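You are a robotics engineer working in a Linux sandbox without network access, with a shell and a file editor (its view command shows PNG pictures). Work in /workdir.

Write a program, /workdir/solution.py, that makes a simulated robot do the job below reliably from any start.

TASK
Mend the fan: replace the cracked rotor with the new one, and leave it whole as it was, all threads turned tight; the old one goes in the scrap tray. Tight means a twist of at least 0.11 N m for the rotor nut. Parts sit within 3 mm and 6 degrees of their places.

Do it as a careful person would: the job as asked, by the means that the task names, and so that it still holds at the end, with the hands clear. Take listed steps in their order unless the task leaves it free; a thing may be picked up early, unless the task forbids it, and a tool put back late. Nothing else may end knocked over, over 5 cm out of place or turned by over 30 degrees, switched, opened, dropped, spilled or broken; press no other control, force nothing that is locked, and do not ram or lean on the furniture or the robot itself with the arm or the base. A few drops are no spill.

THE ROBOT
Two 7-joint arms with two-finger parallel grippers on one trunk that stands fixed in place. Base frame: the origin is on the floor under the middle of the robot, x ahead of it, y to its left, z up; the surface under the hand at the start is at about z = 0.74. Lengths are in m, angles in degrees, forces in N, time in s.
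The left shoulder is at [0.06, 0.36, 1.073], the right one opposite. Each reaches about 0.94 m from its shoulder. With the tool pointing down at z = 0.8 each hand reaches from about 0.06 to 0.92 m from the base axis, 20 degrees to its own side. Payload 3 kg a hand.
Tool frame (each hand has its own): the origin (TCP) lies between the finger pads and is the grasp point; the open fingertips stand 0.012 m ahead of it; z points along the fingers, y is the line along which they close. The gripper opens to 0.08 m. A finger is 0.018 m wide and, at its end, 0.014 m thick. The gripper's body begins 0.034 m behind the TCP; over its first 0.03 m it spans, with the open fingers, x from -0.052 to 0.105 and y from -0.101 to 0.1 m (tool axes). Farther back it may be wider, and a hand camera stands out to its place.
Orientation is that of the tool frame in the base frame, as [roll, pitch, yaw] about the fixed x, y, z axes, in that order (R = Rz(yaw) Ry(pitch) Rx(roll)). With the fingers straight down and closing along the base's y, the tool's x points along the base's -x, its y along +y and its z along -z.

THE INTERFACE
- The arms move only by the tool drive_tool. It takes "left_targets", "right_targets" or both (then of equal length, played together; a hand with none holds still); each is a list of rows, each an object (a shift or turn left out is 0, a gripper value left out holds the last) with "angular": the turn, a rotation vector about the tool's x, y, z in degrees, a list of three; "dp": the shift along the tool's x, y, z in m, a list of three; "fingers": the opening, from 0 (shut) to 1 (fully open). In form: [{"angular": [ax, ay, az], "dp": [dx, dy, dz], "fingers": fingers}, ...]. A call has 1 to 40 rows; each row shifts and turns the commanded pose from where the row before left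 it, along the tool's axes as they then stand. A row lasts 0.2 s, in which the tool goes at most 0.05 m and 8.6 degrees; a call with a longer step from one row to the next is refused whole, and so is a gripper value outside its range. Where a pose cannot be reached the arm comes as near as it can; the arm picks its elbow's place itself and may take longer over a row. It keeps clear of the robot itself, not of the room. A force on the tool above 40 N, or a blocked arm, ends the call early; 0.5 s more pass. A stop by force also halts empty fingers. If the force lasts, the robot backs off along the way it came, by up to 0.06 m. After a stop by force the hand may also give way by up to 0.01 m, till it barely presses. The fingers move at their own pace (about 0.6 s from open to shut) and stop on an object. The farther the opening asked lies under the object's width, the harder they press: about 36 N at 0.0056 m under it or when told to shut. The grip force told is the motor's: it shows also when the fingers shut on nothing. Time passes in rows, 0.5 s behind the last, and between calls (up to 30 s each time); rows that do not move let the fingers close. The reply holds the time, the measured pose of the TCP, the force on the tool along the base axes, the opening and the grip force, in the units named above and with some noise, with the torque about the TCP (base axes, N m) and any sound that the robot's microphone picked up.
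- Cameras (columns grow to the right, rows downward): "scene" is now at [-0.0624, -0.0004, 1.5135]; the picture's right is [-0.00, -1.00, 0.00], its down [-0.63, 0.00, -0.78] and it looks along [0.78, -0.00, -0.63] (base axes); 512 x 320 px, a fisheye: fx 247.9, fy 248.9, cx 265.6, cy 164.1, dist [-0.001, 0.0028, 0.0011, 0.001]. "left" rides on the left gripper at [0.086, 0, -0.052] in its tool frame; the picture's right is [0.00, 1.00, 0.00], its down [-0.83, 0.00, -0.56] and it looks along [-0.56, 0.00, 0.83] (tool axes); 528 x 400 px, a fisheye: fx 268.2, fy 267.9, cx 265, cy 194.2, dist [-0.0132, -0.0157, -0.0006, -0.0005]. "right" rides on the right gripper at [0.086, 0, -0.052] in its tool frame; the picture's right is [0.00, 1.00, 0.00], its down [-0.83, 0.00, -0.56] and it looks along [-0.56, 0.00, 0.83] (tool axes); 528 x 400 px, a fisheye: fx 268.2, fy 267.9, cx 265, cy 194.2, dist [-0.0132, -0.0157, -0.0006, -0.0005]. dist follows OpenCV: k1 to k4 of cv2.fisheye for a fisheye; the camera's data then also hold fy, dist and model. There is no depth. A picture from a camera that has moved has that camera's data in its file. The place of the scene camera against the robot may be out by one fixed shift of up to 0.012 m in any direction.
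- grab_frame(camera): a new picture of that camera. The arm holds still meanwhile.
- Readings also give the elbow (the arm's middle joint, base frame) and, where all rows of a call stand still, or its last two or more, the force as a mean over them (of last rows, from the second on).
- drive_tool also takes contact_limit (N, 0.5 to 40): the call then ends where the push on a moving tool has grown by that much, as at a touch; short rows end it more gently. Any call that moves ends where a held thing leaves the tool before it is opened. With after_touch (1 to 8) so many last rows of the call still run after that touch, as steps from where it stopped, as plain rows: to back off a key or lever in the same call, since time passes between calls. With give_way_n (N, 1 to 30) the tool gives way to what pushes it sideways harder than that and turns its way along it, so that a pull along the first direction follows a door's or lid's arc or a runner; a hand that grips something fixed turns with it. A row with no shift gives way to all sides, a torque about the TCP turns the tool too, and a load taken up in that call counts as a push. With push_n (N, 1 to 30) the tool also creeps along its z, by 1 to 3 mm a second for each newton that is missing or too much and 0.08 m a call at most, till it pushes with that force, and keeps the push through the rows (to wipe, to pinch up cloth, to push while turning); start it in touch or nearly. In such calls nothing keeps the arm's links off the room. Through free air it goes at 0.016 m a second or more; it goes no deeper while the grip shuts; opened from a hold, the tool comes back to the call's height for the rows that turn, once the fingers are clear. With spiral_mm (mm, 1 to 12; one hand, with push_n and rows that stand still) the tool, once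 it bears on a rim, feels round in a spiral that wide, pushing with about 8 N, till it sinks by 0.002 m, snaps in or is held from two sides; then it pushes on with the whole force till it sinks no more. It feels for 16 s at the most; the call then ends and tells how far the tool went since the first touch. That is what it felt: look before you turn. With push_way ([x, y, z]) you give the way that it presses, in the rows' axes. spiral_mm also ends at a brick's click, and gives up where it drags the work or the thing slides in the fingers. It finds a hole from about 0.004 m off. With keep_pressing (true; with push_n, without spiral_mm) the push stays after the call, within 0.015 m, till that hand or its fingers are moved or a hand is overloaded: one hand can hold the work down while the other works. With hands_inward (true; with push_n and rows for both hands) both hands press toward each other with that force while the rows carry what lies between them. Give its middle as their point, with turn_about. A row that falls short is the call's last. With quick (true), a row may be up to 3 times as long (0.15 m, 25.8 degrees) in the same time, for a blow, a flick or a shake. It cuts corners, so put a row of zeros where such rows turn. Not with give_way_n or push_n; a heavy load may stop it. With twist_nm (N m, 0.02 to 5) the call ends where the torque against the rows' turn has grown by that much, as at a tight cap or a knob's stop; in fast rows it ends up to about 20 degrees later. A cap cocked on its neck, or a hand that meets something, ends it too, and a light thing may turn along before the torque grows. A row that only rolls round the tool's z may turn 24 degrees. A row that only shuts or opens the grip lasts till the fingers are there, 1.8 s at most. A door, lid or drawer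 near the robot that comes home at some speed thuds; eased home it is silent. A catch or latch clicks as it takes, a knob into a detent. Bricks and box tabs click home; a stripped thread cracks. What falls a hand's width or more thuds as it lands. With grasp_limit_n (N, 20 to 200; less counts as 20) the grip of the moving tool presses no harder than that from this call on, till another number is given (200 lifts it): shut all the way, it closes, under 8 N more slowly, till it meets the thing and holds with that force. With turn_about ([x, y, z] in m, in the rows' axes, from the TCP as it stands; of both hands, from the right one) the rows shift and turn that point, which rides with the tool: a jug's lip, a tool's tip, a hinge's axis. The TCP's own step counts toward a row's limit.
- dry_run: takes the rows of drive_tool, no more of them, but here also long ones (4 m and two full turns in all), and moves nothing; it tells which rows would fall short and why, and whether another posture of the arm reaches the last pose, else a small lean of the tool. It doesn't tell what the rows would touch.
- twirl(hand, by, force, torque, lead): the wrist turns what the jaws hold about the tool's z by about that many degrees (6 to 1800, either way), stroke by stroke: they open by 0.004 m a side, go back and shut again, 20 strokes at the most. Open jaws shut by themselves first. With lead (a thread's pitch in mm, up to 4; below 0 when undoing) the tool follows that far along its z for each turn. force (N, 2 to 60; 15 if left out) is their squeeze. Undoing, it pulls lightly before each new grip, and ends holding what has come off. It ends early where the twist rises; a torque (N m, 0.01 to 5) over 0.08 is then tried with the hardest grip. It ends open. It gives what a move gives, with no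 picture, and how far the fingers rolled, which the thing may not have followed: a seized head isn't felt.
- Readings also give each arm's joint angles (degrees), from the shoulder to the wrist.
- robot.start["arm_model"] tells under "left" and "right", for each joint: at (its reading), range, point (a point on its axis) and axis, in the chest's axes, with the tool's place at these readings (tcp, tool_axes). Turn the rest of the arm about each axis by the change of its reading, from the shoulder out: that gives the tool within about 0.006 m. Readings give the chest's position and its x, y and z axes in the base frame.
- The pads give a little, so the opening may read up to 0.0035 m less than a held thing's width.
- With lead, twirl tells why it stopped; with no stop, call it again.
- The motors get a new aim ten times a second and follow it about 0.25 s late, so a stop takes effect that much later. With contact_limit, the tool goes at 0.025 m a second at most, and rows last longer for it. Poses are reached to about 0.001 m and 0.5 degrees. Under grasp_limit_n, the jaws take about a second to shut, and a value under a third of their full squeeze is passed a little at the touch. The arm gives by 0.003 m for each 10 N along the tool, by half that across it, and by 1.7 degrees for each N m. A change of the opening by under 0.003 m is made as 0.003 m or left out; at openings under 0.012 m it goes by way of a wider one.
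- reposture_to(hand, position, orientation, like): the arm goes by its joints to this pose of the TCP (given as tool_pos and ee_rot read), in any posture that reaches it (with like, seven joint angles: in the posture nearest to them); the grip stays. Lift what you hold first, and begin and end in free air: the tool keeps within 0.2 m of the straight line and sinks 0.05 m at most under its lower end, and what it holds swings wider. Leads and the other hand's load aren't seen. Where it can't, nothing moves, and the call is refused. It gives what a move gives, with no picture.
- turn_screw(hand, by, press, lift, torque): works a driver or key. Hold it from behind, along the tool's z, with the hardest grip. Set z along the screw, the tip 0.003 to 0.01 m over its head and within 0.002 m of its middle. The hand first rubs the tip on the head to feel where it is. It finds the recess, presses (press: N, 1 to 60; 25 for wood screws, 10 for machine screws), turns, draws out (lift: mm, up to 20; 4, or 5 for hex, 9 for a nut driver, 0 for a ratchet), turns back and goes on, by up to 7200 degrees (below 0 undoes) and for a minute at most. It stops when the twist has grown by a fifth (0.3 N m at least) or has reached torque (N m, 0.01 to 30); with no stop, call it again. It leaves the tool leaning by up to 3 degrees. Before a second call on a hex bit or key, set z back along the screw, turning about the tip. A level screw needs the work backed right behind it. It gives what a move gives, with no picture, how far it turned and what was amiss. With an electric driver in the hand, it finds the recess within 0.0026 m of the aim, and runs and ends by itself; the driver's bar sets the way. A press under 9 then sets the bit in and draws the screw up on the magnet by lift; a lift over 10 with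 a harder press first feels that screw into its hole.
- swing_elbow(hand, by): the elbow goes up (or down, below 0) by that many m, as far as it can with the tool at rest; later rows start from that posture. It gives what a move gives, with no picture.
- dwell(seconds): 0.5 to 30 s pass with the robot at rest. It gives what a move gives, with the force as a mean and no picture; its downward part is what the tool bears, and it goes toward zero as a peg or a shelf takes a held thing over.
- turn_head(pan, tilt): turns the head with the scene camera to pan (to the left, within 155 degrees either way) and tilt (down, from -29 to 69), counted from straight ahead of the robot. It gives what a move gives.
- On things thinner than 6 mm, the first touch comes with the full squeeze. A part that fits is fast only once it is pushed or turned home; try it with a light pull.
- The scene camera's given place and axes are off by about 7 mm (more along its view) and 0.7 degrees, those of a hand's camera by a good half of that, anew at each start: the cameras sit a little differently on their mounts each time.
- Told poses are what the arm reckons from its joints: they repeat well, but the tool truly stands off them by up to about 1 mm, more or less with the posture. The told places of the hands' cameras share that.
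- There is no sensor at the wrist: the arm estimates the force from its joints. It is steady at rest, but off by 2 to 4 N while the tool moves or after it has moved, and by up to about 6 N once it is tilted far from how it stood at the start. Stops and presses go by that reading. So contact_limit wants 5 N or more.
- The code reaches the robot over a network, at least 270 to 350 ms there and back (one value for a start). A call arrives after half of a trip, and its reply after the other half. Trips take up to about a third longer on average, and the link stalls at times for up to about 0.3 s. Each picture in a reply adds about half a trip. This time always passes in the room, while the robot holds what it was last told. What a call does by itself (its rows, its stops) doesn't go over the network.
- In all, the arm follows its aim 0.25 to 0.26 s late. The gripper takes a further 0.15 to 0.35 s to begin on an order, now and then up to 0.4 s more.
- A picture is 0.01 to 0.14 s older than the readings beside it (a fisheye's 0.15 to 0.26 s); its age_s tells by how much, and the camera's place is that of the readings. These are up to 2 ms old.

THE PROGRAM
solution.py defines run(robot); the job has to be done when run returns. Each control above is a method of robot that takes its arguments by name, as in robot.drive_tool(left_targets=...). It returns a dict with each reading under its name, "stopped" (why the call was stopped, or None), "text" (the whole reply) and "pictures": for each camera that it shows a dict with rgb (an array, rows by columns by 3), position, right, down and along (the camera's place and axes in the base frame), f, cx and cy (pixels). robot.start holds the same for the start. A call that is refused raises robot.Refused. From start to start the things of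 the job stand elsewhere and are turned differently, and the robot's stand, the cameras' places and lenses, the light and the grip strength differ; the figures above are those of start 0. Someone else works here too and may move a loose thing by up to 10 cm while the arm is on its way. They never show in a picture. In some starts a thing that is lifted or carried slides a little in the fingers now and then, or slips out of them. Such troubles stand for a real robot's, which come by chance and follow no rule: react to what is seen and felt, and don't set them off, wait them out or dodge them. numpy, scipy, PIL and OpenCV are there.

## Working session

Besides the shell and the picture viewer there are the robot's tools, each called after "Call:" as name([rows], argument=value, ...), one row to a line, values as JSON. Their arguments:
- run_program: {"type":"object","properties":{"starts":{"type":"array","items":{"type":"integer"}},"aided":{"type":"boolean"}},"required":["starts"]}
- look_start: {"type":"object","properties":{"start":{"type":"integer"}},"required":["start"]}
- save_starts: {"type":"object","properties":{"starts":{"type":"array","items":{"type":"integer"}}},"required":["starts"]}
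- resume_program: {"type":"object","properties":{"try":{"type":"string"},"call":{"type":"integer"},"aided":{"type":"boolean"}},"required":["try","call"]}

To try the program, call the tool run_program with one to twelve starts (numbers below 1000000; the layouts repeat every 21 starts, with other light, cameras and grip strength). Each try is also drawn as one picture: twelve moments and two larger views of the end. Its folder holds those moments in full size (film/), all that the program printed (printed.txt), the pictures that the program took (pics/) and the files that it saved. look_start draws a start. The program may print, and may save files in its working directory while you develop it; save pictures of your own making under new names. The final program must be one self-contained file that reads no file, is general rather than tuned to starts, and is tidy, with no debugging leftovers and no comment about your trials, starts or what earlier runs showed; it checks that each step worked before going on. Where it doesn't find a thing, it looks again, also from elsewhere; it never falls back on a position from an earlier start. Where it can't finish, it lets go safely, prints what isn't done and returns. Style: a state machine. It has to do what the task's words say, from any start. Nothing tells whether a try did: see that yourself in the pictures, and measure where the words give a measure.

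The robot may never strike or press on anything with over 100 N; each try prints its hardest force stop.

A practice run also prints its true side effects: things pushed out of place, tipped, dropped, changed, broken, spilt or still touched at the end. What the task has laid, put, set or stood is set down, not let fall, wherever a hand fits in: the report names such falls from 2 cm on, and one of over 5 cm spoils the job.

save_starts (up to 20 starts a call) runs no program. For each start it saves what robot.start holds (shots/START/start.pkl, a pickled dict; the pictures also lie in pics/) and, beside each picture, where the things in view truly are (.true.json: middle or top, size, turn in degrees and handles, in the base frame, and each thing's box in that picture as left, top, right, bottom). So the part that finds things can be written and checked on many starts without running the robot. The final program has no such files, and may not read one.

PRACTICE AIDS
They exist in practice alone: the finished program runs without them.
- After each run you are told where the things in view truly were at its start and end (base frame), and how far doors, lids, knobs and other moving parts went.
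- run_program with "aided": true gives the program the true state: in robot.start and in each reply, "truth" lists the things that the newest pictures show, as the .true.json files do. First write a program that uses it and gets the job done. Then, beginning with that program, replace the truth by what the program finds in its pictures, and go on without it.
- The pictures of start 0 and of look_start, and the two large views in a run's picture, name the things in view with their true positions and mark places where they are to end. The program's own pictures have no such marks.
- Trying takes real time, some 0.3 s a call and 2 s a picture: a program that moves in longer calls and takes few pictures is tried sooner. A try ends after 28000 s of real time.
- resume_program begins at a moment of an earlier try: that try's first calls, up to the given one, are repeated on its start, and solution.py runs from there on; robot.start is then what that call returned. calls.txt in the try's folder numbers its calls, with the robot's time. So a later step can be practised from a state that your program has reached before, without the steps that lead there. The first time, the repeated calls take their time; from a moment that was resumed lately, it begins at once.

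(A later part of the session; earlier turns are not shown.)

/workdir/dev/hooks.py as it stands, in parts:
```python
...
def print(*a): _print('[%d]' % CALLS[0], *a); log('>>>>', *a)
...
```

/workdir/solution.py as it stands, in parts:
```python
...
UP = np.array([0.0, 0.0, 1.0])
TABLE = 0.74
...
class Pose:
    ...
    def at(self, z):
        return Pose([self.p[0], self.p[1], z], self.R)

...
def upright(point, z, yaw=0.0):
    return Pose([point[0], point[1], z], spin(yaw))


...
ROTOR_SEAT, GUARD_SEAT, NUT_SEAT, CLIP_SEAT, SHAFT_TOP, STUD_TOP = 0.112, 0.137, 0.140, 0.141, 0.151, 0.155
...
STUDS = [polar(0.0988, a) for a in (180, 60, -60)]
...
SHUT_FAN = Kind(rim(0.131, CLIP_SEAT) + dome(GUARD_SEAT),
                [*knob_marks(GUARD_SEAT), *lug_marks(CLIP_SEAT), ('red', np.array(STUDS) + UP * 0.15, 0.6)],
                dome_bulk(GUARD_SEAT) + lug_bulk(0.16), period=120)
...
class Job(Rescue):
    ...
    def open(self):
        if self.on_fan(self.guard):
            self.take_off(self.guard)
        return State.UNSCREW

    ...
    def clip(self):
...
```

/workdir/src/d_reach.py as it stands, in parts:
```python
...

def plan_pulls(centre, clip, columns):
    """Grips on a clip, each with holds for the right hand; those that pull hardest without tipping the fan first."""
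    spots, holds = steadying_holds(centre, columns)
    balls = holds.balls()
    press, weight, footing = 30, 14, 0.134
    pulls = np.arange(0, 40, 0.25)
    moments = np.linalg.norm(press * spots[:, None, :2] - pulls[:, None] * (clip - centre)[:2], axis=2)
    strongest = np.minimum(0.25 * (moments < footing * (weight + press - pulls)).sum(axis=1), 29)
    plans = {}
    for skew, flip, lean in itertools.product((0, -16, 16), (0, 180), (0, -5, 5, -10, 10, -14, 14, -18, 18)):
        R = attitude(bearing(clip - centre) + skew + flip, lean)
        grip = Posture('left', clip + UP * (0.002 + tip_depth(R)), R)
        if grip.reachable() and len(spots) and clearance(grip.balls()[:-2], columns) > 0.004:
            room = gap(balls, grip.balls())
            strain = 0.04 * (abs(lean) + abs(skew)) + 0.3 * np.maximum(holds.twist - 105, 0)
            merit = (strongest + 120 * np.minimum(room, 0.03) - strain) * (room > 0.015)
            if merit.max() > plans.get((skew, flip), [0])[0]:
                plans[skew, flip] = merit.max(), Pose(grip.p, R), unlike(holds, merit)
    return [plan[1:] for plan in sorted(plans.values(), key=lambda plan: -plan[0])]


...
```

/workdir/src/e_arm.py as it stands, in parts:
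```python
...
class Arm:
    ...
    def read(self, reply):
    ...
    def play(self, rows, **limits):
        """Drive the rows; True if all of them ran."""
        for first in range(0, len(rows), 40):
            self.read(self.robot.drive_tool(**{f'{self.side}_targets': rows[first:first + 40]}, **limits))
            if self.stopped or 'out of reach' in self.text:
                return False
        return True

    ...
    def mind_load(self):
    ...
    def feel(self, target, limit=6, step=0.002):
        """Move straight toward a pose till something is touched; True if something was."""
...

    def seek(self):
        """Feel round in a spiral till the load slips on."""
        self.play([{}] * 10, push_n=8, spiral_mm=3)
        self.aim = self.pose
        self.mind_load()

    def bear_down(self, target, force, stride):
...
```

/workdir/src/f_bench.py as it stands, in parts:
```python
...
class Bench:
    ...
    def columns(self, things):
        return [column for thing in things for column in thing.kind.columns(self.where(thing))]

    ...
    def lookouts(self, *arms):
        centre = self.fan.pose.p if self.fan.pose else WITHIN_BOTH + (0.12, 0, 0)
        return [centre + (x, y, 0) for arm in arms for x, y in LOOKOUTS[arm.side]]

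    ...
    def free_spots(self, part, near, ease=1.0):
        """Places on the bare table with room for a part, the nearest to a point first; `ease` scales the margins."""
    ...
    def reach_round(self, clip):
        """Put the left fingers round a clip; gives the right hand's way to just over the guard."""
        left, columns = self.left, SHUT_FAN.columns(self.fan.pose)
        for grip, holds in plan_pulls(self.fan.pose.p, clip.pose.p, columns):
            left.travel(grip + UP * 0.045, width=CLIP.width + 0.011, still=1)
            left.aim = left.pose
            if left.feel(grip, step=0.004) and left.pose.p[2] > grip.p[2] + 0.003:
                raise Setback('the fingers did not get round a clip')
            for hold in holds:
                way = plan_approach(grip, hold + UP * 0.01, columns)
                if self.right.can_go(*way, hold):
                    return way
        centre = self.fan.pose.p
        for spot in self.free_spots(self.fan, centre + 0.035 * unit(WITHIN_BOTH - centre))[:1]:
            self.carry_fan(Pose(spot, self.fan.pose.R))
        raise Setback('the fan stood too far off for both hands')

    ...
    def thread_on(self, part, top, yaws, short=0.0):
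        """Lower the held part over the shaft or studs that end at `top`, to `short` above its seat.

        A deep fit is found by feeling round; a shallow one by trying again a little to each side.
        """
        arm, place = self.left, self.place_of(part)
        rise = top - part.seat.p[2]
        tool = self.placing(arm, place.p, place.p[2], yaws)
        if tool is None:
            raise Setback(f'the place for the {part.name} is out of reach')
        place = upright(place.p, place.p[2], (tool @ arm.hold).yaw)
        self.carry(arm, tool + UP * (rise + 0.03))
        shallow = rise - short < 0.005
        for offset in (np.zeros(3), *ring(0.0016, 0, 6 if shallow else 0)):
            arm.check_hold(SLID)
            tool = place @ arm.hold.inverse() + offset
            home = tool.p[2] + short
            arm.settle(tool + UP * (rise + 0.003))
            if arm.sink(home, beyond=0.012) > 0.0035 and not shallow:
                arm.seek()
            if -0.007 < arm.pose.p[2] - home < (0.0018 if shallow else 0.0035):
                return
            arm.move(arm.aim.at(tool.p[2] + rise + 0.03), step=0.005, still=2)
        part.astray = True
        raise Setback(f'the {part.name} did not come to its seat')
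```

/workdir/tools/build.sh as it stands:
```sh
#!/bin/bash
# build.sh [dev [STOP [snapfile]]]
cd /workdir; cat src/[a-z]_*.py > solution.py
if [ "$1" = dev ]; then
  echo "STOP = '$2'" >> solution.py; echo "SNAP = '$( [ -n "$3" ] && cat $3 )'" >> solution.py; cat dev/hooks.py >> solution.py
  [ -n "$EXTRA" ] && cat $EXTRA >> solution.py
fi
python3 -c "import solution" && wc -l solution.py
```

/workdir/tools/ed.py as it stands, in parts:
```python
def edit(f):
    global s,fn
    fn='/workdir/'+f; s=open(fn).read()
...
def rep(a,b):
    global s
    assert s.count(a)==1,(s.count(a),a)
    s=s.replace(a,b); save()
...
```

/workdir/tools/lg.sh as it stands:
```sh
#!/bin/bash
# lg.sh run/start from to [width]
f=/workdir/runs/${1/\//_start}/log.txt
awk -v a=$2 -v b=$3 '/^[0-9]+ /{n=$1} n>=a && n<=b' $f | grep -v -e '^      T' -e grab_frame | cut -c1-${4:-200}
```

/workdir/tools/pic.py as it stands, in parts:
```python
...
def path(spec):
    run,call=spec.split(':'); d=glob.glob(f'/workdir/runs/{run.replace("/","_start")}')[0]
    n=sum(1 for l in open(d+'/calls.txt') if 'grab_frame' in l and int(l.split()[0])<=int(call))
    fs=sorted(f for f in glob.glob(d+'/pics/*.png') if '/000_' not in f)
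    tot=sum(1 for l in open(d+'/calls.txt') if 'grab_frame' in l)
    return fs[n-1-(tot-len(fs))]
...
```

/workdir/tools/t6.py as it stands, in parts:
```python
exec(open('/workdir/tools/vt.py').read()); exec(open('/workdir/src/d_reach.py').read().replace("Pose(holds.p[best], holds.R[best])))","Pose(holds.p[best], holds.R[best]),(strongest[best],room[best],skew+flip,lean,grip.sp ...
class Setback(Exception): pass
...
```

```bash
cd /workdir && cp -r src /tmp/src_043 && python3 - <<'E'
exec(open('tools/ed.py').read())
edit('src/e_arm.py')
rep('''    def seek(self):
        """Feel round in a spiral till the load slips on."""
        self.play([{}] * 10, push_n=8, spiral_mm=3)
        self.aim = self.pose
        self.mind_load()
''','''    def seek(self, z):
        """Push the load a little harder toward height z, and if it sticks, feel round in a spiral till it slips on."""
        self.feel(self.aim.at(z - 0.004), limit=10)
        if self.pose.p[2] > z + 0.0035:
            self.play([{}] * 10, push_n=8, spiral_mm=3)
            self.aim = self.pose
            self.mind_load()
''')
edit('src/f_bench.py')
rep("                arm.seek()\n","                arm.seek(home)\n")
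rep('''        left, columns = self.left, SHUT_FAN.columns(self.fan.pose)
        for grip, holds in plan_pulls(self.fan.pose.p, clip.pose.p, columns):
''','''        left, centre, columns = self.left, self.fan.pose.p, SHUT_FAN.columns(self.fan.pose)
        plans = (plan_pulls(centre, clip.pose.p, columns, skews) for skews in ((0, -16, 16), (-22, 22)))
        for grip, holds in next(filter(None, plans), ()):
''')
rep('''        centre = self.fan.pose.p
        for spot in self.free_spots(self.fan, centre''','''        for spot in self.free_spots(self.fan, centre''')
edit('src/d_reach.py')
rep("def plan_pulls(centre, clip, columns):","def plan_pulls(centre, clip, columns, skews):")
rep("itertools.product((0, -16, 16), (0, 180)","itertools.product(skews, (0, 180)")
E
tools/build.sh; cat > /tmp/t.py <<'E'
import sys; sys.path.insert(0,'/workdir')
from solution import *
rng=np.random.default_rng(0)
for i in range(14):
    c=np.array([0.76,0.10])+rng.normal(0,0.003,2); yaw=rng.normal(-1,2.5)
    fan=upright(c,TABLE,yaw); cols=SHUT_FAN.columns(fan); clip=fan(STUDS[2]+UP*CLIP_SEAT)
    print(c.round(3),round(yaw,1),len(plan_pulls(fan.p,clip,cols,(0,-16,16))),len(plan_pulls(fan.p,clip,cols,(-22,22))))
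E
OMP_NUM_THREADS=1 python3 /tmp/t.py
```

```text
1824 solution.py
[0.76 0.1 ] 0.6 1 3
[0.76  0.098] -0.1 1 3
[0.764 0.103] -2.8 0 3
[0.756 0.098] -0.9 1 3
[0.753 0.099] -4.1 0 3
[0.758 0.098] -1.8 0 3
[0.761 0.103] -1.3 0 3
[0.764 0.098] -0.1 0 2
[0.763 0.1  ] -2.9 0 3
[0.757 0.099] -0.4 1 3
[0.757 0.099] -1.4 1 3
[0.762 0.101] -0.1 1 3
[0.758 0.1  ] 1.0 1 2
[0.764 0.096] 2.8 1 1
```

```bash
cd /workdir && diff -r /tmp/src_043 src; tools/build.sh && OMP_NUM_THREADS=1 timeout 550 python3 tools/fake.py 6 2>&1 | tail -5
```

```text
diff -r /tmp/src_043/d_reach.py src/d_reach.py
178c178
< def plan_pulls(centre, clip, columns):
---
> def plan_pulls(centre, clip, columns, skews):
187c187
<     for skew, flip, lean in itertools.product((0, -16, 16), (0, 180), (0, -5, 5, -10, 10, -14, 14, -18, 18)):
---
>     for skew, flip, lean in itertools.product(skews, (0, 180), (0, -5, 5, -10, 10, -14, 14, -18, 18)):
diff -r /tmp/src_043/e_arm.py src/e_arm.py
137,141c137,143
<     def seek(self):
<         """Feel round in a spiral till the load slips on."""
<         self.play([{}] * 10, push_n=8, spiral_mm=3)
<         self.aim = self.pose
<         self.mind_load()
---
>     def seek(self, z):
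>         """Push the load a little harder toward height z, and if it sticks, feel round in a spiral till it slips on."""
>         self.feel(self.aim.at(z - 0.004), limit=10)
>         if self.pose.p[2] > z + 0.0035:
>             self.play([{}] * 10, push_n=8, spiral_mm=3)
>             self.aim = self.pose
>             self.mind_load()
diff -r /tmp/src_043/f_bench.py src/f_bench.py
322,323c322,324
<         left, columns = self.left, SHUT_FAN.columns(self.fan.pose)
<         for grip, holds in plan_pulls(self.fan.pose.p, clip.pose.p, columns):
---
>         left, centre, columns = self.left, self.fan.pose.p, SHUT_FAN.columns(self.fan.pose)
>         plans = (plan_pulls(centre, clip.pose.p, columns, skews) for skews in ((0, -16, 16), (-22, 22)))
>         for grip, holds in next(filter(None, plans), ()):
332d332
<         centre = self.fan.pose.p
482c482
<                 arm.seek()
---
>                 arm.seek(home)
1824 solution.py
6 [0.76 0.1 ] [0.695, -0.092, 0.754]
dry 31    l clip [0.02 0.43] ;dry 22    l clip [0.   0.49] ;dry 26    l clip [0.02 0.37] ;   l guard [-0.08  0.27] ;   l nut [0.02 0.17] ;   r cracked rotor [ 0.09 -0.4 ] ;The fan is mended and the cracked rotor is in the tray.
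   calls 191 rows 2132 cpu 14
```

```bash
cd /workdir && tools/build.sh dev
```

```text
1901 solution.py
```

Call:
run_program(starts=[171,172,173,174,175,176,177,178,179,190,195,211])

```text
start 171: the program ran to its end; ended at 1291 s after 403 calls; force stops 0; side effects: none; picture: runs/044_start171/film.png
truly, at the start (base frame, m): new rotor middle [0.755, -0.103, 0.754], turned 121.0 degrees; front fan guard middle [0.699, 0.1, 0.901], turned -90.0 degrees; rotor nut middle [0.71, 0.1, 0.891], turned -90.0 degrees; guard clip middle [0.611, 0.1, 0.89], turned -90.0 degrees; guard clip middle [0.76, 0.014, 0.89], turned -90.0 degrees; guard clip middle [0.76, 0.186, 0.89], turned -90.0 degrees; cracked rotor middle [0.71, 0.093, 0.866], turned -90.0 degrees; scrap tray top [0.805, -0.3, 0.744], turned -90.0 degrees; little desk fan middle [0.699, 0.1, 0.816], turned -90.0 degrees; scrap tray middle [0.805, -0.3, 0.752], turned -90.0 degrees
truly, at the end (base frame, m): new rotor middle [0.697, 0.109, 0.866], turned 145.0 degrees; front fan guard middle [0.693, 0.106, 0.901], turned -95.0 degrees; rotor nut middle [0.703, 0.105, 0.891], turned 179.0 degrees; guard clip middle [0.604, 0.113, 0.89], turned -130.0 degrees; guard clip middle [0.745, 0.015, 0.89], turned -77.0 degrees; guard clip middle [0.759, 0.186, 0.89], turned 34.0 degrees; cracked rotor middle [0.804, -0.308, 0.758], turned -119.0 degrees; scrap tray top [0.805, -0.3, 0.744], turned -90.0 degrees; scrap tray middle [0.805, -0.3, 0.752], turned -90.0 degrees
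[259] While trying to put the guard back: the guard slipped out of the fingers.
[403] The fan is mended and the cracked rotor is in the tray.

start 172: the program ran to its end; ended at 1275 s after 398 calls; force stops 0; side effects: none; picture: runs/044_start172/film.png
truly, at the start (base frame, m): new rotor middle [0.896, 0.136, 0.754], turned 177.0 degrees; front fan guard middle [0.699, 0.25, 0.901], turned -90.0 degrees; rotor nut middle [0.71, 0.25, 0.891], turned -90.0 degrees; guard clip middle [0.611, 0.25, 0.89], turned -90.0 degrees; guard clip middle [0.76, 0.164, 0.89], turned -90.0 degrees; guard clip middle [0.76, 0.336, 0.89], turned -90.0 degrees; cracked rotor middle [0.71, 0.243, 0.866], turned -90.0 degrees; scrap tray top [0.805, -0.15, 0.744], turned -90.0 degrees; little desk fan middle [0.699, 0.25, 0.816], turned -90.0 degrees; scrap tray middle [0.805, -0.15, 0.752], turned -90.0 degrees
truly, at the end (base frame, m): new rotor middle [0.7, 0.252, 0.866], turned 154.0 degrees; front fan guard middle [0.696, 0.248, 0.901], turned -88.0 degrees; rotor nut middle [0.707, 0.249, 0.891], turned -175.0 degrees; guard clip middle [0.608, 0.246, 0.89], turned -81.0 degrees; guard clip middle [0.759, 0.165, 0.89], turned -70.0 degrees; guard clip middle [0.754, 0.337, 0.89], turned 97.0 degrees; cracked rotor middle [0.805, -0.159, 0.758], turned -90.0 degrees; scrap tray top [0.805, -0.15, 0.744], turned -90.0 degrees; little desk fan middle [0.696, 0.249, 0.816], turned -88.0 degrees
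[398] The fan is mended and the cracked rotor is in the tray.

start 173: the program ran to its end; ended at 1186 s after 349 calls; force stops 0; side effects: none; picture: runs/044_start173/film.png
truly, at the start (base frame, m): new rotor middle [0.697, 0.005, 0.754], turned -99.0 degrees; front fan guard middle [0.699, 0.2, 0.901], turned -90.0 degrees; rotor nut middle [0.71, 0.2, 0.891], turned -90.0 degrees; guard clip middle [0.611, 0.2, 0.89], turned -90.0 degrees; guard clip middle [0.76, 0.114, 0.89], turned -90.0 degrees; guard clip middle [0.76, 0.286, 0.89], turned -90.0 degrees; cracked rotor middle [0.71, 0.193, 0.866], turned -90.0 degrees; scrap tray top [0.805, -0.2, 0.744], turned -90.0 degrees; little desk fan middle [0.699, 0.2, 0.816], turned -90.0 degrees
truly, at the end (base frame, m): new rotor middle [0.696, 0.21, 0.866], turned 152.0 degrees; front fan guard middle [0.691, 0.206, 0.901], turned -90.0 degrees; rotor nut middle [0.702, 0.206, 0.891], turned 4.0 degrees; guard clip middle [0.603, 0.206, 0.89], turned -70.0 degrees; guard clip middle [0.751, 0.12, 0.89], turned -85.0 degrees; guard clip middle [0.751, 0.292, 0.89], turned 38.0 degrees; cracked rotor middle [0.801, -0.202, 0.758], turned -164.0 degrees; scrap tray top [0.805, -0.2, 0.744], turned -90.0 degrees; little desk fan middle [0.691, 0.206, 0.816], turned -90.0 degrees
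[349] The fan is mended and the cracked rotor is in the tray.

start 174: the program ran to its end; ended at 1490 s after 452 calls; force stops 0; side effects: none; picture: runs/044_start174/film.png
truly, at the start (base frame, m): new rotor middle [0.695, -0.092, 0.754], turned 88.0 degrees; front fan guard middle [0.749, 0.1, 0.901], turned -90.0 degrees; rotor nut middle [0.76, 0.1, 0.891], turned -90.0 degrees; guard clip middle [0.661, 0.1, 0.89], turned -90.0 degrees; guard clip middle [0.81, 0.014, 0.89], turned -90.0 degrees; guard clip middle [0.81, 0.186, 0.89], turned -90.0 degrees; cracked rotor middle [0.76, 0.093, 0.866], turned -90.0 degrees; scrap tray top [0.855, -0.3, 0.744], turned -90.0 degrees; little desk fan middle [0.749, 0.1, 0.816], turned -90.0 degrees; scrap tray middle [0.855, -0.3, 0.752], turned -90.0 degrees
truly, at the end (base frame, m): new rotor middle [0.763, 0.104, 0.866], turned 33.0 degrees; front fan guard middle [0.745, 0.1, 0.901], turned -88.0 degrees; rotor nut middle [0.757, 0.101, 0.891], turned -30.0 degrees; guard clip middle [0.658, 0.096, 0.89], turned 113.0 degrees; guard clip middle [0.81, 0.017, 0.89], turned -45.0 degrees; guard clip middle [0.802, 0.188, 0.89], turned -44.0 degrees; cracked rotor middle [0.849, -0.309, 0.758], turned -120.0 degrees; scrap tray top [0.855, -0.3, 0.744], turned -90.0 degrees
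[182] While trying to put the new rotor on: the new rotor did not come to its seat.
[386] While trying to press the clips home: the clip did not come to its seat.
[452] The fan is mended and the cracked rotor is in the tray.

start 175: the program ran to its end; ended at 1213 s after 363 calls; force stops 0; side effects: none; picture: runs/044_start175/film.png
truly, at the start (base frame, m): new rotor middle [0.817, -0.01, 0.754], turned -73.0 degrees; front fan guard middle [0.699, 0.2, 0.901], turned -90.0 degrees; rotor nut middle [0.71, 0.2, 0.891], turned -90.0 degrees; guard clip middle [0.611, 0.2, 0.89], turned -90.0 degrees; guard clip middle [0.76, 0.114, 0.89], turned -90.0 degrees; guard clip middle [0.76, 0.286, 0.89], turned -90.0 degrees; cracked rotor middle [0.71, 0.193, 0.866], turned -90.0 degrees; scrap tray top [0.805, -0.2, 0.744], turned -90.0 degrees; little desk fan middle [0.699, 0.2, 0.816], turned -90.0 degrees; scrap tray middle [0.805, -0.2, 0.752], turned -90.0 degrees
truly, at the end (base frame, m): new rotor middle [0.706, 0.186, 0.866], turned -92.0 degrees; front fan guard middle [0.695, 0.195, 0.901], turned -94.0 degrees; rotor nut middle [0.707, 0.193, 0.891], turned 3.0 degrees; guard clip middle [0.608, 0.199, 0.89], turned -72.0 degrees; guard clip middle [0.75, 0.104, 0.89], turned -91.0 degrees; guard clip middle [0.762, 0.275, 0.89], turned 39.0 degrees; cracked rotor middle [0.799, -0.202, 0.758], turned -165.0 degrees; scrap tray top [0.805, -0.2, 0.744], turned -90.0 degrees; little desk fan middle [0.696, 0.193, 0.816], turned -94.0 degrees
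[363] The fan is mended and the cracked rotor is in the tray.

start 176: the program ran to its end; ended at 1195 s after 354 calls; force stops 0; side effects: none; picture: runs/044_start176/film.png
truly, at the start (base frame, m): new rotor middle [0.843, -0.075, 0.754], turned -93.0 degrees; front fan guard middle [0.699, 0.15, 0.901], turned -90.0 degrees; rotor nut middle [0.71, 0.15, 0.891], turned -90.0 degrees; guard clip middle [0.611, 0.15, 0.89], turned -90.0 degrees; guard clip middle [0.76, 0.064, 0.89], turned -90.0 degrees; guard clip middle [0.76, 0.236, 0.89], turned -90.0 degrees; cracked rotor middle [0.71, 0.143, 0.866], turned -90.0 degrees; scrap tray top [0.805, -0.25, 0.744], turned -90.0 degrees; little desk fan middle [0.699, 0.15, 0.816], turned -90.0 degrees
truly, at the end (base frame, m): new rotor middle [0.711, 0.143, 0.866], turned -90.0 degrees; front fan guard middle [0.7, 0.151, 0.901], turned -91.0 degrees; rotor nut middle [0.711, 0.151, 0.891], turned -176.0 degrees; guard clip middle [0.612, 0.153, 0.89], turned -87.0 degrees; guard clip middle [0.758, 0.064, 0.89], turned -73.0 degrees; guard clip middle [0.762, 0.235, 0.89], turned -108.0 degrees; cracked rotor middle [0.803, -0.257, 0.758], turned -105.0 degrees; scrap tray top [0.805, -0.25, 0.744], turned -90.0 degrees; little desk fan middle [0.7, 0.151, 0.816], turned -91.0 degrees
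[354] The fan is mended and the cracked rotor is in the tray.

start 177: the program ran to its end; ended at 1221 s after 360 calls; force stops 0; side effects: none; picture: runs/044_start177/film.png
truly, at the start (base frame, m): new rotor middle [0.811, -0.11, 0.754], turned 77.0 degrees; front fan guard middle [0.699, 0.1, 0.901], turned -90.0 degrees; rotor nut middle [0.71, 0.1, 0.891], turned -90.0 degrees; guard clip middle [0.611, 0.1, 0.89], turned -90.0 degrees; guard clip middle [0.76, 0.014, 0.89], turned -90.0 degrees; guard clip middle [0.76, 0.186, 0.89], turned -90.0 degrees; cracked rotor middle [0.71, 0.093, 0.866], turned -90.0 degrees; scrap tray top [0.805, -0.3, 0.744], turned -90.0 degrees; little desk fan middle [0.699, 0.1, 0.816], turned -90.0 degrees
truly, at the end (base frame, m): new rotor middle [0.697, 0.103, 0.866], turned 144.0 degrees; front fan guard middle [0.692, 0.099, 0.901], turned -97.0 degrees; rotor nut middle [0.703, 0.099, 0.891], turned -179.0 degrees; guard clip middle [0.604, 0.11, 0.89], turned -84.0 degrees; guard clip middle [0.742, 0.008, 0.89], turned -81.0 degrees; guard clip middle [0.761, 0.178, 0.89], turned 80.0 degrees; cracked rotor middle [0.803, -0.307, 0.758], turned -120.0 degrees; scrap tray top [0.805, -0.3, 0.744], turned -90.0 degrees; scrap tray middle [0.805, -0.3, 0.752], turned -90.0 degrees
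[360] The fan is mended and the cracked rotor is in the tray.

start 178: the program ran to its end; ended at 1277 s after 403 calls; force stops 0; side effects: none; picture: runs/044_start178/film.png
truly, at the start (base frame, m): new rotor middle [0.831, -0.064, 0.754], turned 172.0 degrees; front fan guard middle [0.699, 0.15, 0.901], turned -90.0 degrees; rotor nut middle [0.71, 0.15, 0.891], turned -90.0 degrees; guard clip middle [0.611, 0.15, 0.89], turned -90.0 degrees; guard clip middle [0.76, 0.064, 0.89], turned -90.0 degrees; guard clip middle [0.76, 0.236, 0.89], turned -90.0 degrees; cracked rotor middle [0.71, 0.143, 0.866], turned -90.0 degrees; scrap tray top [0.805, -0.25, 0.744], turned -90.0 degrees; little desk fan middle [0.699, 0.15, 0.816], turned -90.0 degrees
truly, at the end (base frame, m): new rotor middle [0.701, 0.153, 0.866], turned 145.0 degrees; front fan guard middle [0.696, 0.15, 0.901], turned -96.0 degrees; rotor nut middle [0.707, 0.149, 0.891], turned 169.0 degrees; guard clip middle [0.609, 0.158, 0.89], turned -90.0 degrees; guard clip middle [0.748, 0.059, 0.89], turned -80.0 degrees; guard clip middle [0.764, 0.23, 0.89], turned 80.0 degrees; cracked rotor middle [0.804, -0.257, 0.758], turned -105.0 degrees; scrap tray top [0.805, -0.25, 0.744], turned -90.0 degrees; little desk fan middle [0.697, 0.15, 0.816], turned -95.0 degrees
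[30] While trying to bring the new rotor within reach: the new rotor is no longer where it was.
[403] The fan is mended and the cracked rotor is in the tray.

start 179: the program ran to its end; ended at 1195 s after 362 calls; force stops 0; side effects: none; picture: runs/044_start179/film.png
truly, at the start (base frame, m): new rotor middle [0.804, -0.042, 0.754], turned 179.0 degrees; front fan guard middle [0.749, 0.15, 0.901], turned -90.0 degrees; rotor nut middle [0.76, 0.15, 0.891], turned -90.0 degrees; guard clip middle [0.661, 0.15, 0.89], turned -90.0 degrees; guard clip middle [0.81, 0.064, 0.89], turned -90.0 degrees; guard clip middle [0.81, 0.236, 0.89], turned -90.0 degrees; cracked rotor middle [0.76, 0.143, 0.866], turned -90.0 degrees; scrap tray top [0.855, -0.25, 0.744], turned -90.0 degrees; little desk fan middle [0.749, 0.15, 0.816], turned -90.0 degrees
truly, at the end (base frame, m): new rotor middle [0.754, 0.156, 0.866], turned 148.0 degrees; front fan guard middle [0.748, 0.153, 0.901], turned -92.0 degrees; rotor nut middle [0.76, 0.152, 0.891], turned -57.0 degrees; guard clip middle [0.661, 0.157, 0.89], turned -87.0 degrees; guard clip middle [0.805, 0.064, 0.89], turned -70.0 degrees; guard clip middle [0.813, 0.235, 0.89], turned 35.0 degrees; cracked rotor middle [0.848, -0.252, 0.758], turned -165.0 degrees; scrap tray top [0.855, -0.25, 0.744], turned -90.0 degrees; little desk fan middle [0.749, 0.152, 0.816], turned -93.0 degrees
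[362] The fan is mended and the cracked rotor is in the tray.

start 190: the program ran to its end; ended at 1789 s after 406 calls; force stops 0; side effects: none; picture: runs/044_start190/film.png
truly, at the start (base frame, m): new rotor middle [0.775, -0.111, 0.754], turned 13.0 degrees; front fan guard middle [0.749, 0.1, 0.901], turned -90.0 degrees; rotor nut middle [0.76, 0.1, 0.891], turned -90.0 degrees; guard clip middle [0.661, 0.1, 0.89], turned -90.0 degrees; guard clip middle [0.81, 0.014, 0.89], turned -90.0 degrees; guard clip middle [0.81, 0.186, 0.89], turned -90.0 degrees; cracked rotor middle [0.76, 0.093, 0.866], turned -90.0 degrees; scrap tray top [0.855, -0.3, 0.744], turned -90.0 degrees; little desk fan middle [0.749, 0.1, 0.816], turned -90.0 degrees
truly, at the end (base frame, m): new rotor middle [0.762, 0.094, 0.866], turned -51.0 degrees; front fan guard middle [0.746, 0.1, 0.901], turned -91.0 degrees; rotor nut middle [0.757, 0.099, 0.891], turned -30.0 degrees; guard clip middle [0.658, 0.1, 0.89], turned -75.0 degrees; guard clip middle [0.806, 0.013, 0.89], turned -48.0 degrees; guard clip middle [0.807, 0.184, 0.89], turned -77.0 degrees; cracked rotor middle [0.851, -0.306, 0.758], turned -120.0 degrees; scrap tray top [0.855, -0.3, 0.744], turned -90.0 degrees
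[265] While trying to turn the nut on tight: the nut did not come tight.
[406] The fan is mended and the cracked rotor is in the tray.

start 195: the program ran to its end; ended at 1687 s after 523 calls; force stops 0; side effects: none; picture: runs/044_start195/film.png
truly, at the start (base frame, m): new rotor middle [0.695, -0.092, 0.754], turned 88.0 degrees; front fan guard middle [0.749, 0.1, 0.901], turned -90.0 degrees; rotor nut middle [0.76, 0.1, 0.891], turned -90.0 degrees; guard clip middle [0.661, 0.1, 0.89], turned -90.0 degrees; guard clip middle [0.81, 0.014, 0.89], turned -90.0 degrees; guard clip middle [0.81, 0.186, 0.89], turned -90.0 degrees; cracked rotor middle [0.76, 0.093, 0.866], turned -90.0 degrees; scrap tray top [0.855, -0.3, 0.744], turned -90.0 degrees; little desk fan middle [0.749, 0.1, 0.816], turned -90.0 degrees
truly, at the end (base frame, m): new rotor middle [0.767, 0.106, 0.866], turned 32.0 degrees; front fan guard middle [0.75, 0.101, 0.901], turned -88.0 degrees; rotor nut middle [0.761, 0.102, 0.891], turned -29.0 degrees; guard clip middle [0.662, 0.1, 0.89], turned 114.0 degrees; guard clip middle [0.812, 0.017, 0.89], turned -17.0 degrees; guard clip middle [0.808, 0.189, 0.89], turned 78.0 degrees; cracked rotor middle [0.852, -0.307, 0.758], turned -119.0 degrees; scrap tray top [0.855, -0.3, 0.744], turned -90.0 degrees
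[112] While trying to lift the guard off: the guard slipped out of the fingers.
[340] While trying to press the clips home: the clip slipped out of the fingers.
[523] The fan is mended and the cracked rotor is in the tray.

start 211: the program ran to its end; ended at 1373 s after 420 calls; force stops 0; side effects: none; picture: runs/044_start211/film.png
truly, at the start (base frame, m): new rotor middle [0.775, -0.111, 0.754], turned 13.0 degrees; front fan guard middle [0.749, 0.1, 0.901], turned -90.0 degrees; rotor nut middle [0.76, 0.1, 0.891], turned -90.0 degrees; guard clip middle [0.661, 0.1, 0.89], turned -90.0 degrees; guard clip middle [0.81, 0.014, 0.89], turned -90.0 degrees; guard clip middle [0.81, 0.186, 0.89], turned -90.0 degrees; cracked rotor middle [0.76, 0.093, 0.866], turned -90.0 degrees; scrap tray top [0.855, -0.3, 0.744], turned -90.0 degrees; little desk fan middle [0.749, 0.1, 0.816], turned -90.0 degrees; scrap tray middle [0.855, -0.3, 0.752], turned -90.0 degrees
truly, at the end (base frame, m): new rotor middle [0.762, 0.108, 0.866], turned 24.0 degrees; front fan guard middle [0.744, 0.106, 0.901], turned -96.0 degrees; rotor nut middle [0.756, 0.104, 0.891], turned -34.0 degrees; guard clip middle [0.657, 0.114, 0.89], turned -91.0 degrees; guard clip middle [0.796, 0.014, 0.89], turned 86.0 degrees; guard clip middle [0.814, 0.184, 0.89], turned 80.0 degrees; cracked rotor middle [0.852, -0.308, 0.758], turned -120.0 degrees; scrap tray top [0.855, -0.3, 0.744], turned -90.0 degrees
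[327] While trying to press the clips home: the clip did not come to its seat.
[420] The fan is mended and the cracked rotor is in the tray.
```

```bash
cd /workdir && tools/build.sh && cp solution.py /tmp/solution_044.py && cp -r src /tmp/src_044; bash tools/lg.sh 044/174 172 183 250; echo ......; bash tools/lg.sh 044/174 378 387 250; echo ......; bash tools/lg.sh 044/211 319 328 250
```

```text
1824 solution.py
172 637.3 L obtain.pick.move [0.6958,-0.0995,0.7891] [-179.9,-0.2,-167.2] [1.5,-1.0,-2.8] Mz -0.21 o 0.036 g 33.2 
173 646.3 L carry.follow.move [0.7577,0.0897,0.9443] [-179.6,-0.2,138.2] [0.8,0.0,-2.2] Mz 0.07 o 0.036 g 33.0 
174 648.1 L carry.follow.move [0.7619,0.1009,0.9483] [-179.6,-0.2,135.3] [1.9,0.1,-2.0] Mz -0.12 o 0.036 g 33.2 
      hold new rotor [ 0.4  0.3 28.6] d [ 0.1  0.4 -0.1] [-0.  -0.   0.1] [0.7616 0.1013 0.9197] yaw 30.0 tilt 0.3 q 0.88
176 650.6 L thread_on.settle.feel [0.7619,0.1,0.9221] [-179.7,-0.2,135.3] [1.8,-0.5,-1.9] Mz 0.09 o 0.0358 g 32.4 
177 655.7 L thread_on.sink.feel [0.7613,0.0999,0.8877] [-179.6,-0.2,135.3] [3.1,-0.9,-2.2] Mz 0.14 o 0.0358 g 32.1 TOUCH
178 656.7 L thread_on.sink.move [0.7608,0.1001,0.8877] [-179.7,-0.2,135.3] [4.5,-0.5,-3.0] Mz 0.14 o 0.0358 g 32.1 
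179 658.3 L thread_on.sink.feel [0.7608,0.1,0.8877] [-179.7,-0.2,135.3] [3.1,0.0,-1.7] Mz 0.11 o 0.0358 g 32.1 TOUCH
180 660.1 L thread_on.seek.feel [0.7609,0.0999,0.8877] [-179.7,-0.3,135.3] [2.5,-1.3,-1.7] Mz 0.07 o 0.0358 g 31.7 TOUCH
181 667.0 L mount.thread_on.seek [0.7574,0.1005,0.8897] [179.8,0.9,135.2] [5.8,-1.7,-1.6] Mz -0.04 o 0.0358 g 32.2 the left tool went since the first touch: [-0.0034, 0.0006, 0.002] | stopped in row 10 (left hand): it sank and bears again, or is held
182 670.7 L mount.thread_on.move [0.7561,0.1002,0.9492] [179.9,0.7,135.2] [2.4,-0.6,-2.6] Mz -0.11 o 0.0358 g 31.4 
>>>> While trying to put the new rotor on: the new rotor did not come to its seat.
183 679.7 L carry.follow.move [0.6392,-0.0898,0.8247] [-179.9,-0.4,165.0] [1.2,0.1,-2.0] Mz 0.18 o 0.0358 g 32.0 
......
378 1288.3 L carry.follow.move [0.6627,0.0981,0.9445] [-179.9,-0.1,171.3] [1.1,0.0,0.6] Mz 0.05 o 0.0148 g 32.9 
      hold clip [ 0.6 -0.3 19.6] d [-0.   0.  -0.4] [-0.  0.  0.] [0.662  0.0979 0.9249] yaw -23.4 tilt 0.2 q 1.00
380 1290.9 L thread_on.settle.feel [0.6631,0.0982,0.9179] [180.0,-0.1,171.3] [0.5,-1.4,-0.7] Mz -0.02 o 0.0148 g 32.9 
381 1292.9 L thread_on.sink.feel [0.6633,0.0982,0.9122] [-179.9,-0.1,171.3] [0.8,-0.7,-0.8] Mz -0.08 o 0.0148 g 32.7 TOUCH
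382 1294.0 L thread_on.sink.move [0.6633,0.0982,0.9122] [-179.9,-0.1,171.3] [0.8,-0.8,-0.7] Mz -0.08 o 0.0148 g 32.8 
383 1295.5 L thread_on.sink.feel [0.6646,0.098,0.9122] [-179.9,-0.1,171.3] [0.7,0.3,-1.1] Mz -0.11 o 0.0148 g 32.9 TOUCH
384 1297.2 L thread_on.seek.feel [0.6644,0.0979,0.9122] [-179.9,-0.1,171.3] [0.4,-0.9,-0.5] Mz -0.14 o 0.0148 g 32.9 TOUCH
385 1304.6 L push_on.thread_on.seek [0.6601,0.096,0.9057] [-179.7,0.0,171.2] [0.7,-0.8,0.4] Mz 0.16 o 0.0148 g 33.2 the left tool went since the first touch: [-0.0045, -0.0019, -0.0067] | stopped in row 10 (left hand): it sank and bears again, or is 
386 1307.5 L push_on.thread_on.move [0.6597,0.0959,0.9444] [-179.7,0.0,171.2] [1.4,-1.3,-0.6] Mz -0.24 o 0.0148 g 32.5 
>>>> While trying to press the clips home: the clip did not come to its seat.
387 1316.5 L carry.follow.move [0.7296,0.3452,0.8136] [-179.6,0.1,-175.4] [2.4,0.8,-2.1] Mz -0.16 o 0.0148 g 33.6 
......
319 1112.0 L thread_on.settle.feel [0.8113,0.1803,0.9172] [-180.0,0.1,57.0] [1.1,-0.8,-0.6] Mz 0.09 o 0.0151 g 34.4 
320 1113.1 L thread_on.settle.feel [0.8112,0.18,0.9173] [-180.0,0.1,57.0] [1.2,-0.7,-0.6] Mz 0.09 o 0.0151 g 34.0 
321 1114.1 L thread_on.settle.feel [0.811,0.1793,0.9166] [-180.0,0.1,57.0] [1.1,-0.4,0.4] Mz 0.06 o 0.0151 g 33.8 
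322 1116.0 L thread_on.sink.feel [0.8114,0.1796,0.9118] [-180.0,0.1,57.0] [-1.0,0.5,1.9] Mz 0.02 o 0.0151 g 33.6 TOUCH
323 1117.1 L thread_on.sink.move [0.8115,0.1795,0.9118] [-180.0,0.1,57.0] [-1.1,0.6,1.7] Mz 0.02 o 0.0151 g 34.3 
324 1118.7 L thread_on.sink.feel [0.8122,0.1791,0.9116] [-180.0,0.1,57.0] [-1.4,0.0,1.3] Mz 0.01 o 0.0151 g 34.4 TOUCH
325 1120.6 L thread_on.seek.feel [0.8124,0.1791,0.9116] [179.7,0.0,57.0] [-1.0,0.5,1.7] Mz 0.0 o 0.0151 g 34.1 TOUCH
326 1130.6 L push_on.thread_on.seek [0.8127,0.1821,0.9057] [179.8,0.2,57.0] [-0.2,-2.2,0.5] Mz 0.05 o 0.0151 g 33.7 the left tool went since the first touch: [0.0008, 0.0027, -0.0062] | stopped in row 10 (left hand): it sank and bears again, or is he
327 1133.5 L push_on.thread_on.move [0.813,0.1824,0.9433] [179.8,0.2,57.0] [-0.8,0.8,-1.2] Mz -0.07 o 0.0151 g 33.8 
>>>> While trying to press the clips home: the clip did not come to its seat.
328 1142.5 L carry.follow.move [0.79,0.4293,0.8141] [179.7,0.0,154.7] [-0.6,0.1,1.0] Mz -0.15 o 0.0151 g 33.9 
```

```bash
cd /workdir && awk '/STATE SCREW/{f=1} /STATE CLOSE/{f=0} f' runs/044_start190/log.txt | grep -e twirl -e '  nut' -e '>>>>' -e thread_on -e tighten -e hold | cut -c1-300 | sed -E 's/the commanded pose.*//' | head -70
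```

```text
      hold nut [-0.2  0.4 14.9] d [ 0.3  0.4 -0. ] [ 0.  -0.  -0.1] [0.7793 0.2691 0.74  ] yaw 179.9 tilt 0.0 q 0.65
      hold nut [-0.2  0.5 14. ] d [-0.   0.2 -0.9] [ 0.3  0.1 -0. ] [0.7609 0.1026 0.9218] yaw -105.0 tilt 0.6 q 0.90
227 777.6 L thread_on.settle.feel [0.7603,0.101,0.9086] [179.6,0.7,165.2] [0.0,-2.0,2.6] Mz 0.01 o 0.0289 g 35.9 
228 779.5 L thread_on.sink.feel [0.76,0.1008,0.9026] [179.7,0.6,165.2] [-1.7,-1.4,-1.0] Mz 0.07 o 0.0287 g 35.6 TOUCH
229 823.0 L _run_code.screw.twirl [0.7601,0.1015,0.9061] [-179.9,-1.3,-14.9] [-0.7,-1.1,-0.4] Mz 0.03 o 0.0456 g 0.0 fingers rolled: 720.0 | strokes: 5
      nut 0.0001697311293590298 [0.7616 0.1019 0.8802] yaw 1.8 tilt 0.0 q 0.53
233 897.0 L _run_code.screw.twirl [0.7603,0.1009,0.894] [-179.6,0.0,59.5] [-0.1,-1.6,0.9] Mz -0.04 o 0.0454 g 0.0 fingers rolled: 1000.0 | strokes: 7
      nut 0.00016034575739742873 [0.7616 0.1019 0.8802] yaw 1.9 tilt 0.0 q 0.48
239 970.2 L _run_code.screw.twirl [0.7605,0.0998,0.8954] [-179.5,0.7,59.4] [0.3,-2.2,1.2] Mz -0.03 o 0.0451 g 0.0 fingers rolled: 1000.0 | strokes: 7
      nut 0.0004928288966069561 [0.7614 0.102  0.8805] yaw 1.8 tilt 0.0 q 0.73
243 1043.0 L _run_code.screw.twirl [0.7597,0.1001,0.8957] [-179.1,-0.2,59.3] [0.6,-1.2,1.5] Mz -0.11 o 0.0449 g 0.0 fingers rolled: 1000.0 | strokes: 7
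      nut 1.7749588854809595e-05 [0.7616 0.102  0.88  ] yaw 1.9 tilt 0.0 q 0.64
247 1115.8 L _run_code.screw.twirl [0.7609,0.1007,0.8954] [-179.7,0.6,59.8] [-0.8,-3.4,1.2] Mz 0.07 o 0.0451 g 0.0 fingers rolled: 1000.0 | strokes: 7
      nut 0.0003521500890248941 [0.7616 0.1022 0.8804] yaw 1.8 tilt 0.0 q 0.76
251 1187.9 L _run_code.screw.twirl [0.7605,0.1009,0.8949] [-179.9,-0.3,58.9] [1.3,-2.9,0.8] Mz -0.11 o 0.0456 g 0.1 fingers rolled: 1000.0 | strokes: 7
      nut -0.00010568534174382194 [0.7615 0.1022 0.8799] yaw 1.9 tilt 0.0 q 0.64
256 1261.2 L _run_code.screw.twirl [0.7603,0.1012,0.8948] [179.8,-0.4,59.7] [0.2,-1.8,0.4] Mz 0.06 o 0.0451 g 0.3 fingers rolled: 1000.0 | strokes: 7
      nut 6.272029707410365e-05 [0.7615 0.1019 0.8801] yaw 1.9 tilt 0.0 q 0.42
261 1333.2 L _run_code.screw.twirl [0.7605,0.1002,0.8962] [-179.4,-0.1,59.7] [2.1,-1.1,0.7] Mz -0.06 o 0.0449 g 0.1 fingers rolled: 1000.0 | strokes: 7
      nut 0.0003641829666983787 [0.7613 0.102  0.8804] yaw 1.9 tilt 0.0 q 0.45
265 1404.5 L _run_code.screw.twirl [0.7612,0.1014,0.8937] [179.8,0.1,59.7] [0.3,-1.6,1.3] Mz 0.05 o 0.0447 g 0.1 fingers rolled: 1000.0 | strokes: 7
>>>> While trying to turn the nut on tight: the nut did not come tight.
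      nut 0.002244609623838212 [0.7616 0.1018 0.8822] yaw 1.8 tilt 0.0 q 0.57
270 1463.0 L _run_code.screw.twirl [0.7611,0.1,0.8945] [179.9,0.6,114.7] [0.6,-1.4,1.5] Mz -0.01 o 0.0456 g 0.0 fingers rolled: 625.0 | strokes: 6 | stopped: the twist at the wrist rose to the torque asked for
      nut 0.0005508435264097722 [0.7615 0.102  0.8806] yaw 1.6 tilt 0.0 q 0.62
275 1470.7 L tighten.grasp.jaws [0.7613,0.1006,0.8956] [179.9,0.3,159.7] [-0.9,-3.6,1.0] Mz 0.05 o 0.0291 g 36.3 
276 1472.1 L screw.tighten.move [0.7613,0.1006,0.8956] [179.9,0.3,158.5] [-1.2,-3.8,0.6] Mz 0.13 o 0.0291 g 35.9 
277 1473.6 L screw.tighten.move [0.7613,0.101,0.8956] [179.9,0.3,156.8] [-1.7,-3.9,0.3] Mz 0.29 o 0.0291 g 35.7 
278 1475.1 L screw.tighten.move [0.7617,0.1016,0.8957] [179.7,0.3,155.4] [-0.7,-2.4,0.6] Mz 0.42 o 0.0291 g 36.1 
279 1476.7 L screw.tighten.move [0.7618,0.1016,0.8957] [179.8,0.2,153.8] [0.3,-1.9,0.9] Mz 0.31 o 0.0291 g 35.9 
280 1478.2 L screw.tighten.move [0.7618,0.1015,0.8957] [179.9,0.2,151.9] [0.3,-2.2,1.1] Mz 0.4 o 0.0292 g 36.2 
281 1479.6 L screw.tighten.move [0.7618,0.1015,0.8957] [179.9,0.2,150.5] [0.1,-1.3,2.0] Mz 0.27 o 0.0292 g 35.9 
282 1481.2 L screw.tighten.move [0.7619,0.1015,0.8957] [-180.0,0.3,148.7] [0.2,-1.3,0.6] Mz 0.13 o 0.0292 g 35.8 
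283 1482.6 L screw.tighten.move [0.7619,0.1014,0.8957] [179.9,-0.1,146.8] [0.3,-1.4,0.9] Mz 0.17 o 0.0291 g 36.1 
284 1484.1 L screw.tighten.jaws [0.7619,0.1015,0.8957] [179.9,-0.1,146.3] [0.6,-1.0,0.7] Mz -0.11 o 0.0461 g 0.0 
```

```bash
cd /workdir && grep -H 'seek' runs/044*/log.txt | sed -E 's/runs.044_start//; s/.log.txt//; s/ Mz.* g [0-9.]+//; s/stopped in row.*/STOP/; s/the left tool went since the first touch//' | cut -c1-170
```

```text
171:352 1168.9 L thread_on.seek.feel [0.7613,0.1866,0.9109] [-179.6,-0.1,-139.7] [3.4,-3.0,-0.1] TOUCH
171:353 1173.8 L push_on.thread_on.seek [0.7604,0.1865,0.902] [-179.3,0.2,-139.7] [2.0,-2.8,1.1] : [-0.0012, 0.0, -0.0089] | STOP
171:386 1248.0 L thread_on.seek.feel [0.6099,0.1072,0.9097] [180.0,-0.2,167.9] [3.1,-2.2,-1.2] TOUCH
171:387 1258.4 L push_on.thread_on.seek [0.6049,0.1138,0.9014] [-179.9,-0.4,167.8] [-8.3,-2.1,9.8] : [-0.0049, 0.0073, 0.0]
172:301 1057.9 L thread_on.seek.feel [0.7619,0.1641,0.911] [180.0,0.1,139.6] [2.2,1.3,0.0] TOUCH
172:302 1062.8 L push_on.thread_on.seek [0.762,0.1657,0.9021] [179.9,0.3,139.6] [1.4,-1.0,2.4] : [0.0, 0.0013, -0.0088] | STOP
172:364 1200.8 L thread_on.seek.feel [0.609,0.2451,0.9108] [180.0,0.3,172.9] [0.6,1.5,-1.7] TOUCH
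172:365 1204.3 L push_on.thread_on.seek [0.6083,0.2459,0.9023] [180.0,0.6,172.9] [1.7,1.1,1.5] : [-0.0009, 0.0008, -0.008] | STOP
173:332 1140.9 L thread_on.seek.feel [0.6124,0.2087,0.9091] [179.8,0.0,167.4] [-1.5,-1.8,-0.3] TOUCH
173:333 1154.4 L push_on.thread_on.seek [0.6033,0.2054,0.9018] [179.8,0.3,167.3] [3.1,1.5,4.5] : [-0.0095, -0.0029, -0.0001]
174:180 660.1 L thread_on.seek.feel [0.7609,0.0999,0.8877] [-179.7,-0.3,135.3] [2.5,-1.3,-1.7] TOUCH
174:181 667.0 L mount.thread_on.seek [0.7574,0.1005,0.8897] [179.8,0.9,135.2] [5.8,-1.7,-1.6] : [-0.0034, 0.0006, 0.002] | STOP
174:321 1139.7 L thread_on.seek.feel [0.8094,0.013,0.912] [179.9,-11.9,-42.9] [1.1,0.1,0.2] TOUCH
174:322 1142.9 L push_on.thread_on.seek [0.8096,0.0128,0.9056] [-179.8,-11.7,-42.9] [1.6,0.8,-1.3] : [-0.0004, 0.0004, -0.0063] | STOP
174:354 1224.3 L thread_on.seek.feel [0.8089,0.1835,0.9106] [-179.7,0.0,60.0] [0.6,-0.9,-1.7] TOUCH
174:355 1228.4 L push_on.thread_on.seek [0.808,0.1843,0.9019] [179.8,-0.2,60.0] [0.1,2.1,2.8] : [-0.001, 0.0006, -0.0085] | STOP
174:384 1297.2 L thread_on.seek.feel [0.6644,0.0979,0.9122] [-179.9,-0.1,171.3] [0.4,-0.9,-0.5] TOUCH
174:385 1304.6 L push_on.thread_on.seek [0.6601,0.096,0.9057] [-179.7,0.0,171.2] [0.7,-0.8,0.4] : [-0.0045, -0.0019, -0.0067] | STOP
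174:434 1453.9 L thread_on.seek.feel [0.659,0.0965,0.9092] [-179.5,-0.9,173.2] [1.2,-0.4,-1.1] TOUCH
174:435 1457.2 L push_on.thread_on.seek [0.659,0.096,0.9016] [-179.7,-0.9,173.2] [0.4,-0.4,-0.3] : [-0.0004, -0.0003, -0.0076] | STOP
175:284 1037.1 L thread_on.seek.feel [0.7567,0.1113,0.9094] [-179.9,-0.2,136.4] [-0.4,-0.8,-2.1] TOUCH
175:285 1044.5 L push_on.thread_on.seek [0.7503,0.1043,0.9023] [-180.0,0.8,135.7] [5.6,-12.9,5.4] : [-0.0064, -0.0069, 0.0003]
176:308 1088.3 L thread_on.seek.feel [0.7637,0.2346,0.9121] [179.7,-0.1,58.8] [-1.9,-0.7,3.5] TOUCH
176:309 1092.6 L push_on.thread_on.seek [0.7617,0.2346,0.902] [179.6,-0.5,58.4] [-1.2,1.1,3.7] : [-0.001, 0.0001, -0.0093] | STOP
176:338 1162.5 L thread_on.seek.feel [0.614,0.1527,0.9025] [179.9,0.0,169.6] [-2.0,-1.9,0.8] TOUCH
177:280 1025.6 L thread_on.seek.feel [0.7509,0.009,0.9102] [179.5,0.1,131.5] [-1.3,-1.7,-0.9] TOUCH
177:281 1029.8 L push_on.thread_on.seek [0.7501,0.009,0.9015] [179.3,0.2,131.5] [-0.9,-1.7,2.5] : [-0.0009, 0.0002, -0.009] | STOP
177:312 1098.1 L thread_on.seek.feel [0.7653,0.1792,0.9101] [180.0,-0.1,-143.7] [-0.8,0.4,0.4] TOUCH
177:313 1102.8 L push_on.thread_on.seek [0.7651,0.1796,0.9018] [-179.8,0.1,-143.8] [-1.3,-1.6,0.2] : [-0.0001, 0.0005, -0.0082] | STOP
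177:343 1171.8 L thread_on.seek.feel [0.611,0.1079,0.9098] [-179.9,-0.1,165.7] [-1.4,-1.0,0.3] TOUCH
177:344 1189.1 L push_on.thread_on.seek [0.5997,0.1108,0.9004] [-179.8,0.5,165.6] [2.4,-4.7,5.1] : [-0.0106, 0.0027, -0.0015]
178:386 1241.2 L thread_on.seek.feel [0.6083,0.1586,0.9102] [179.8,-0.1,164.9] [1.0,0.3,-1.2] TOUCH
178:387 1244.2 L push_on.thread_on.seek [0.6077,0.1587,0.9025] [179.9,0.3,164.9] [0.7,-0.5,-0.9] : [-0.0007, 0.0003, -0.0075] | STOP
190:325 1585.1 L thread_on.seek.feel [0.8119,0.0158,0.9119] [179.6,-11.7,-42.1] [-0.5,-1.6,1.0] TOUCH
190:326 1588.1 L push_on.thread_on.seek [0.8135,0.0154,0.904] [179.8,-12.1,-42.1] [-1.7,-2.1,2.8] : [0.0009, -0.0004, -0.0082] | STOP
190:358 1672.6 L thread_on.seek.feel [0.8057,0.1881,0.9102] [-180.0,-0.1,62.4] [0.2,-2.4,2.0] TOUCH
190:359 1675.7 L push_on.thread_on.seek [0.8051,0.1873,0.9014] [179.7,-0.3,62.4] [-1.0,-2.9,3.9] : [-0.0006, -0.0007, -0.0085] | STOP
190:389 1749.7 L thread_on.seek.feel [0.6621,0.0998,0.9106] [-179.8,0.1,172.4] [0.8,-1.3,1.9] TOUCH
190:390 1755.6 L push_on.thread_on.seek [0.6608,0.0999,0.9035] [-179.9,0.3,172.9] [0.7,-2.4,3.6] : [-0.0015, 0.0004, -0.0069] | STOP
211:325 1120.6 L thread_on.seek.feel [0.8124,0.1791,0.9116] [179.7,0.0,57.0] [-1.0,0.5,1.7] TOUCH
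211:326 1130.6 L push_on.thread_on.seek [0.8127,0.1821,0.9057] [179.8,0.2,57.0] [-0.2,-2.2,0.5] : [0.0008, 0.0027, -0.0062] | STOP
```

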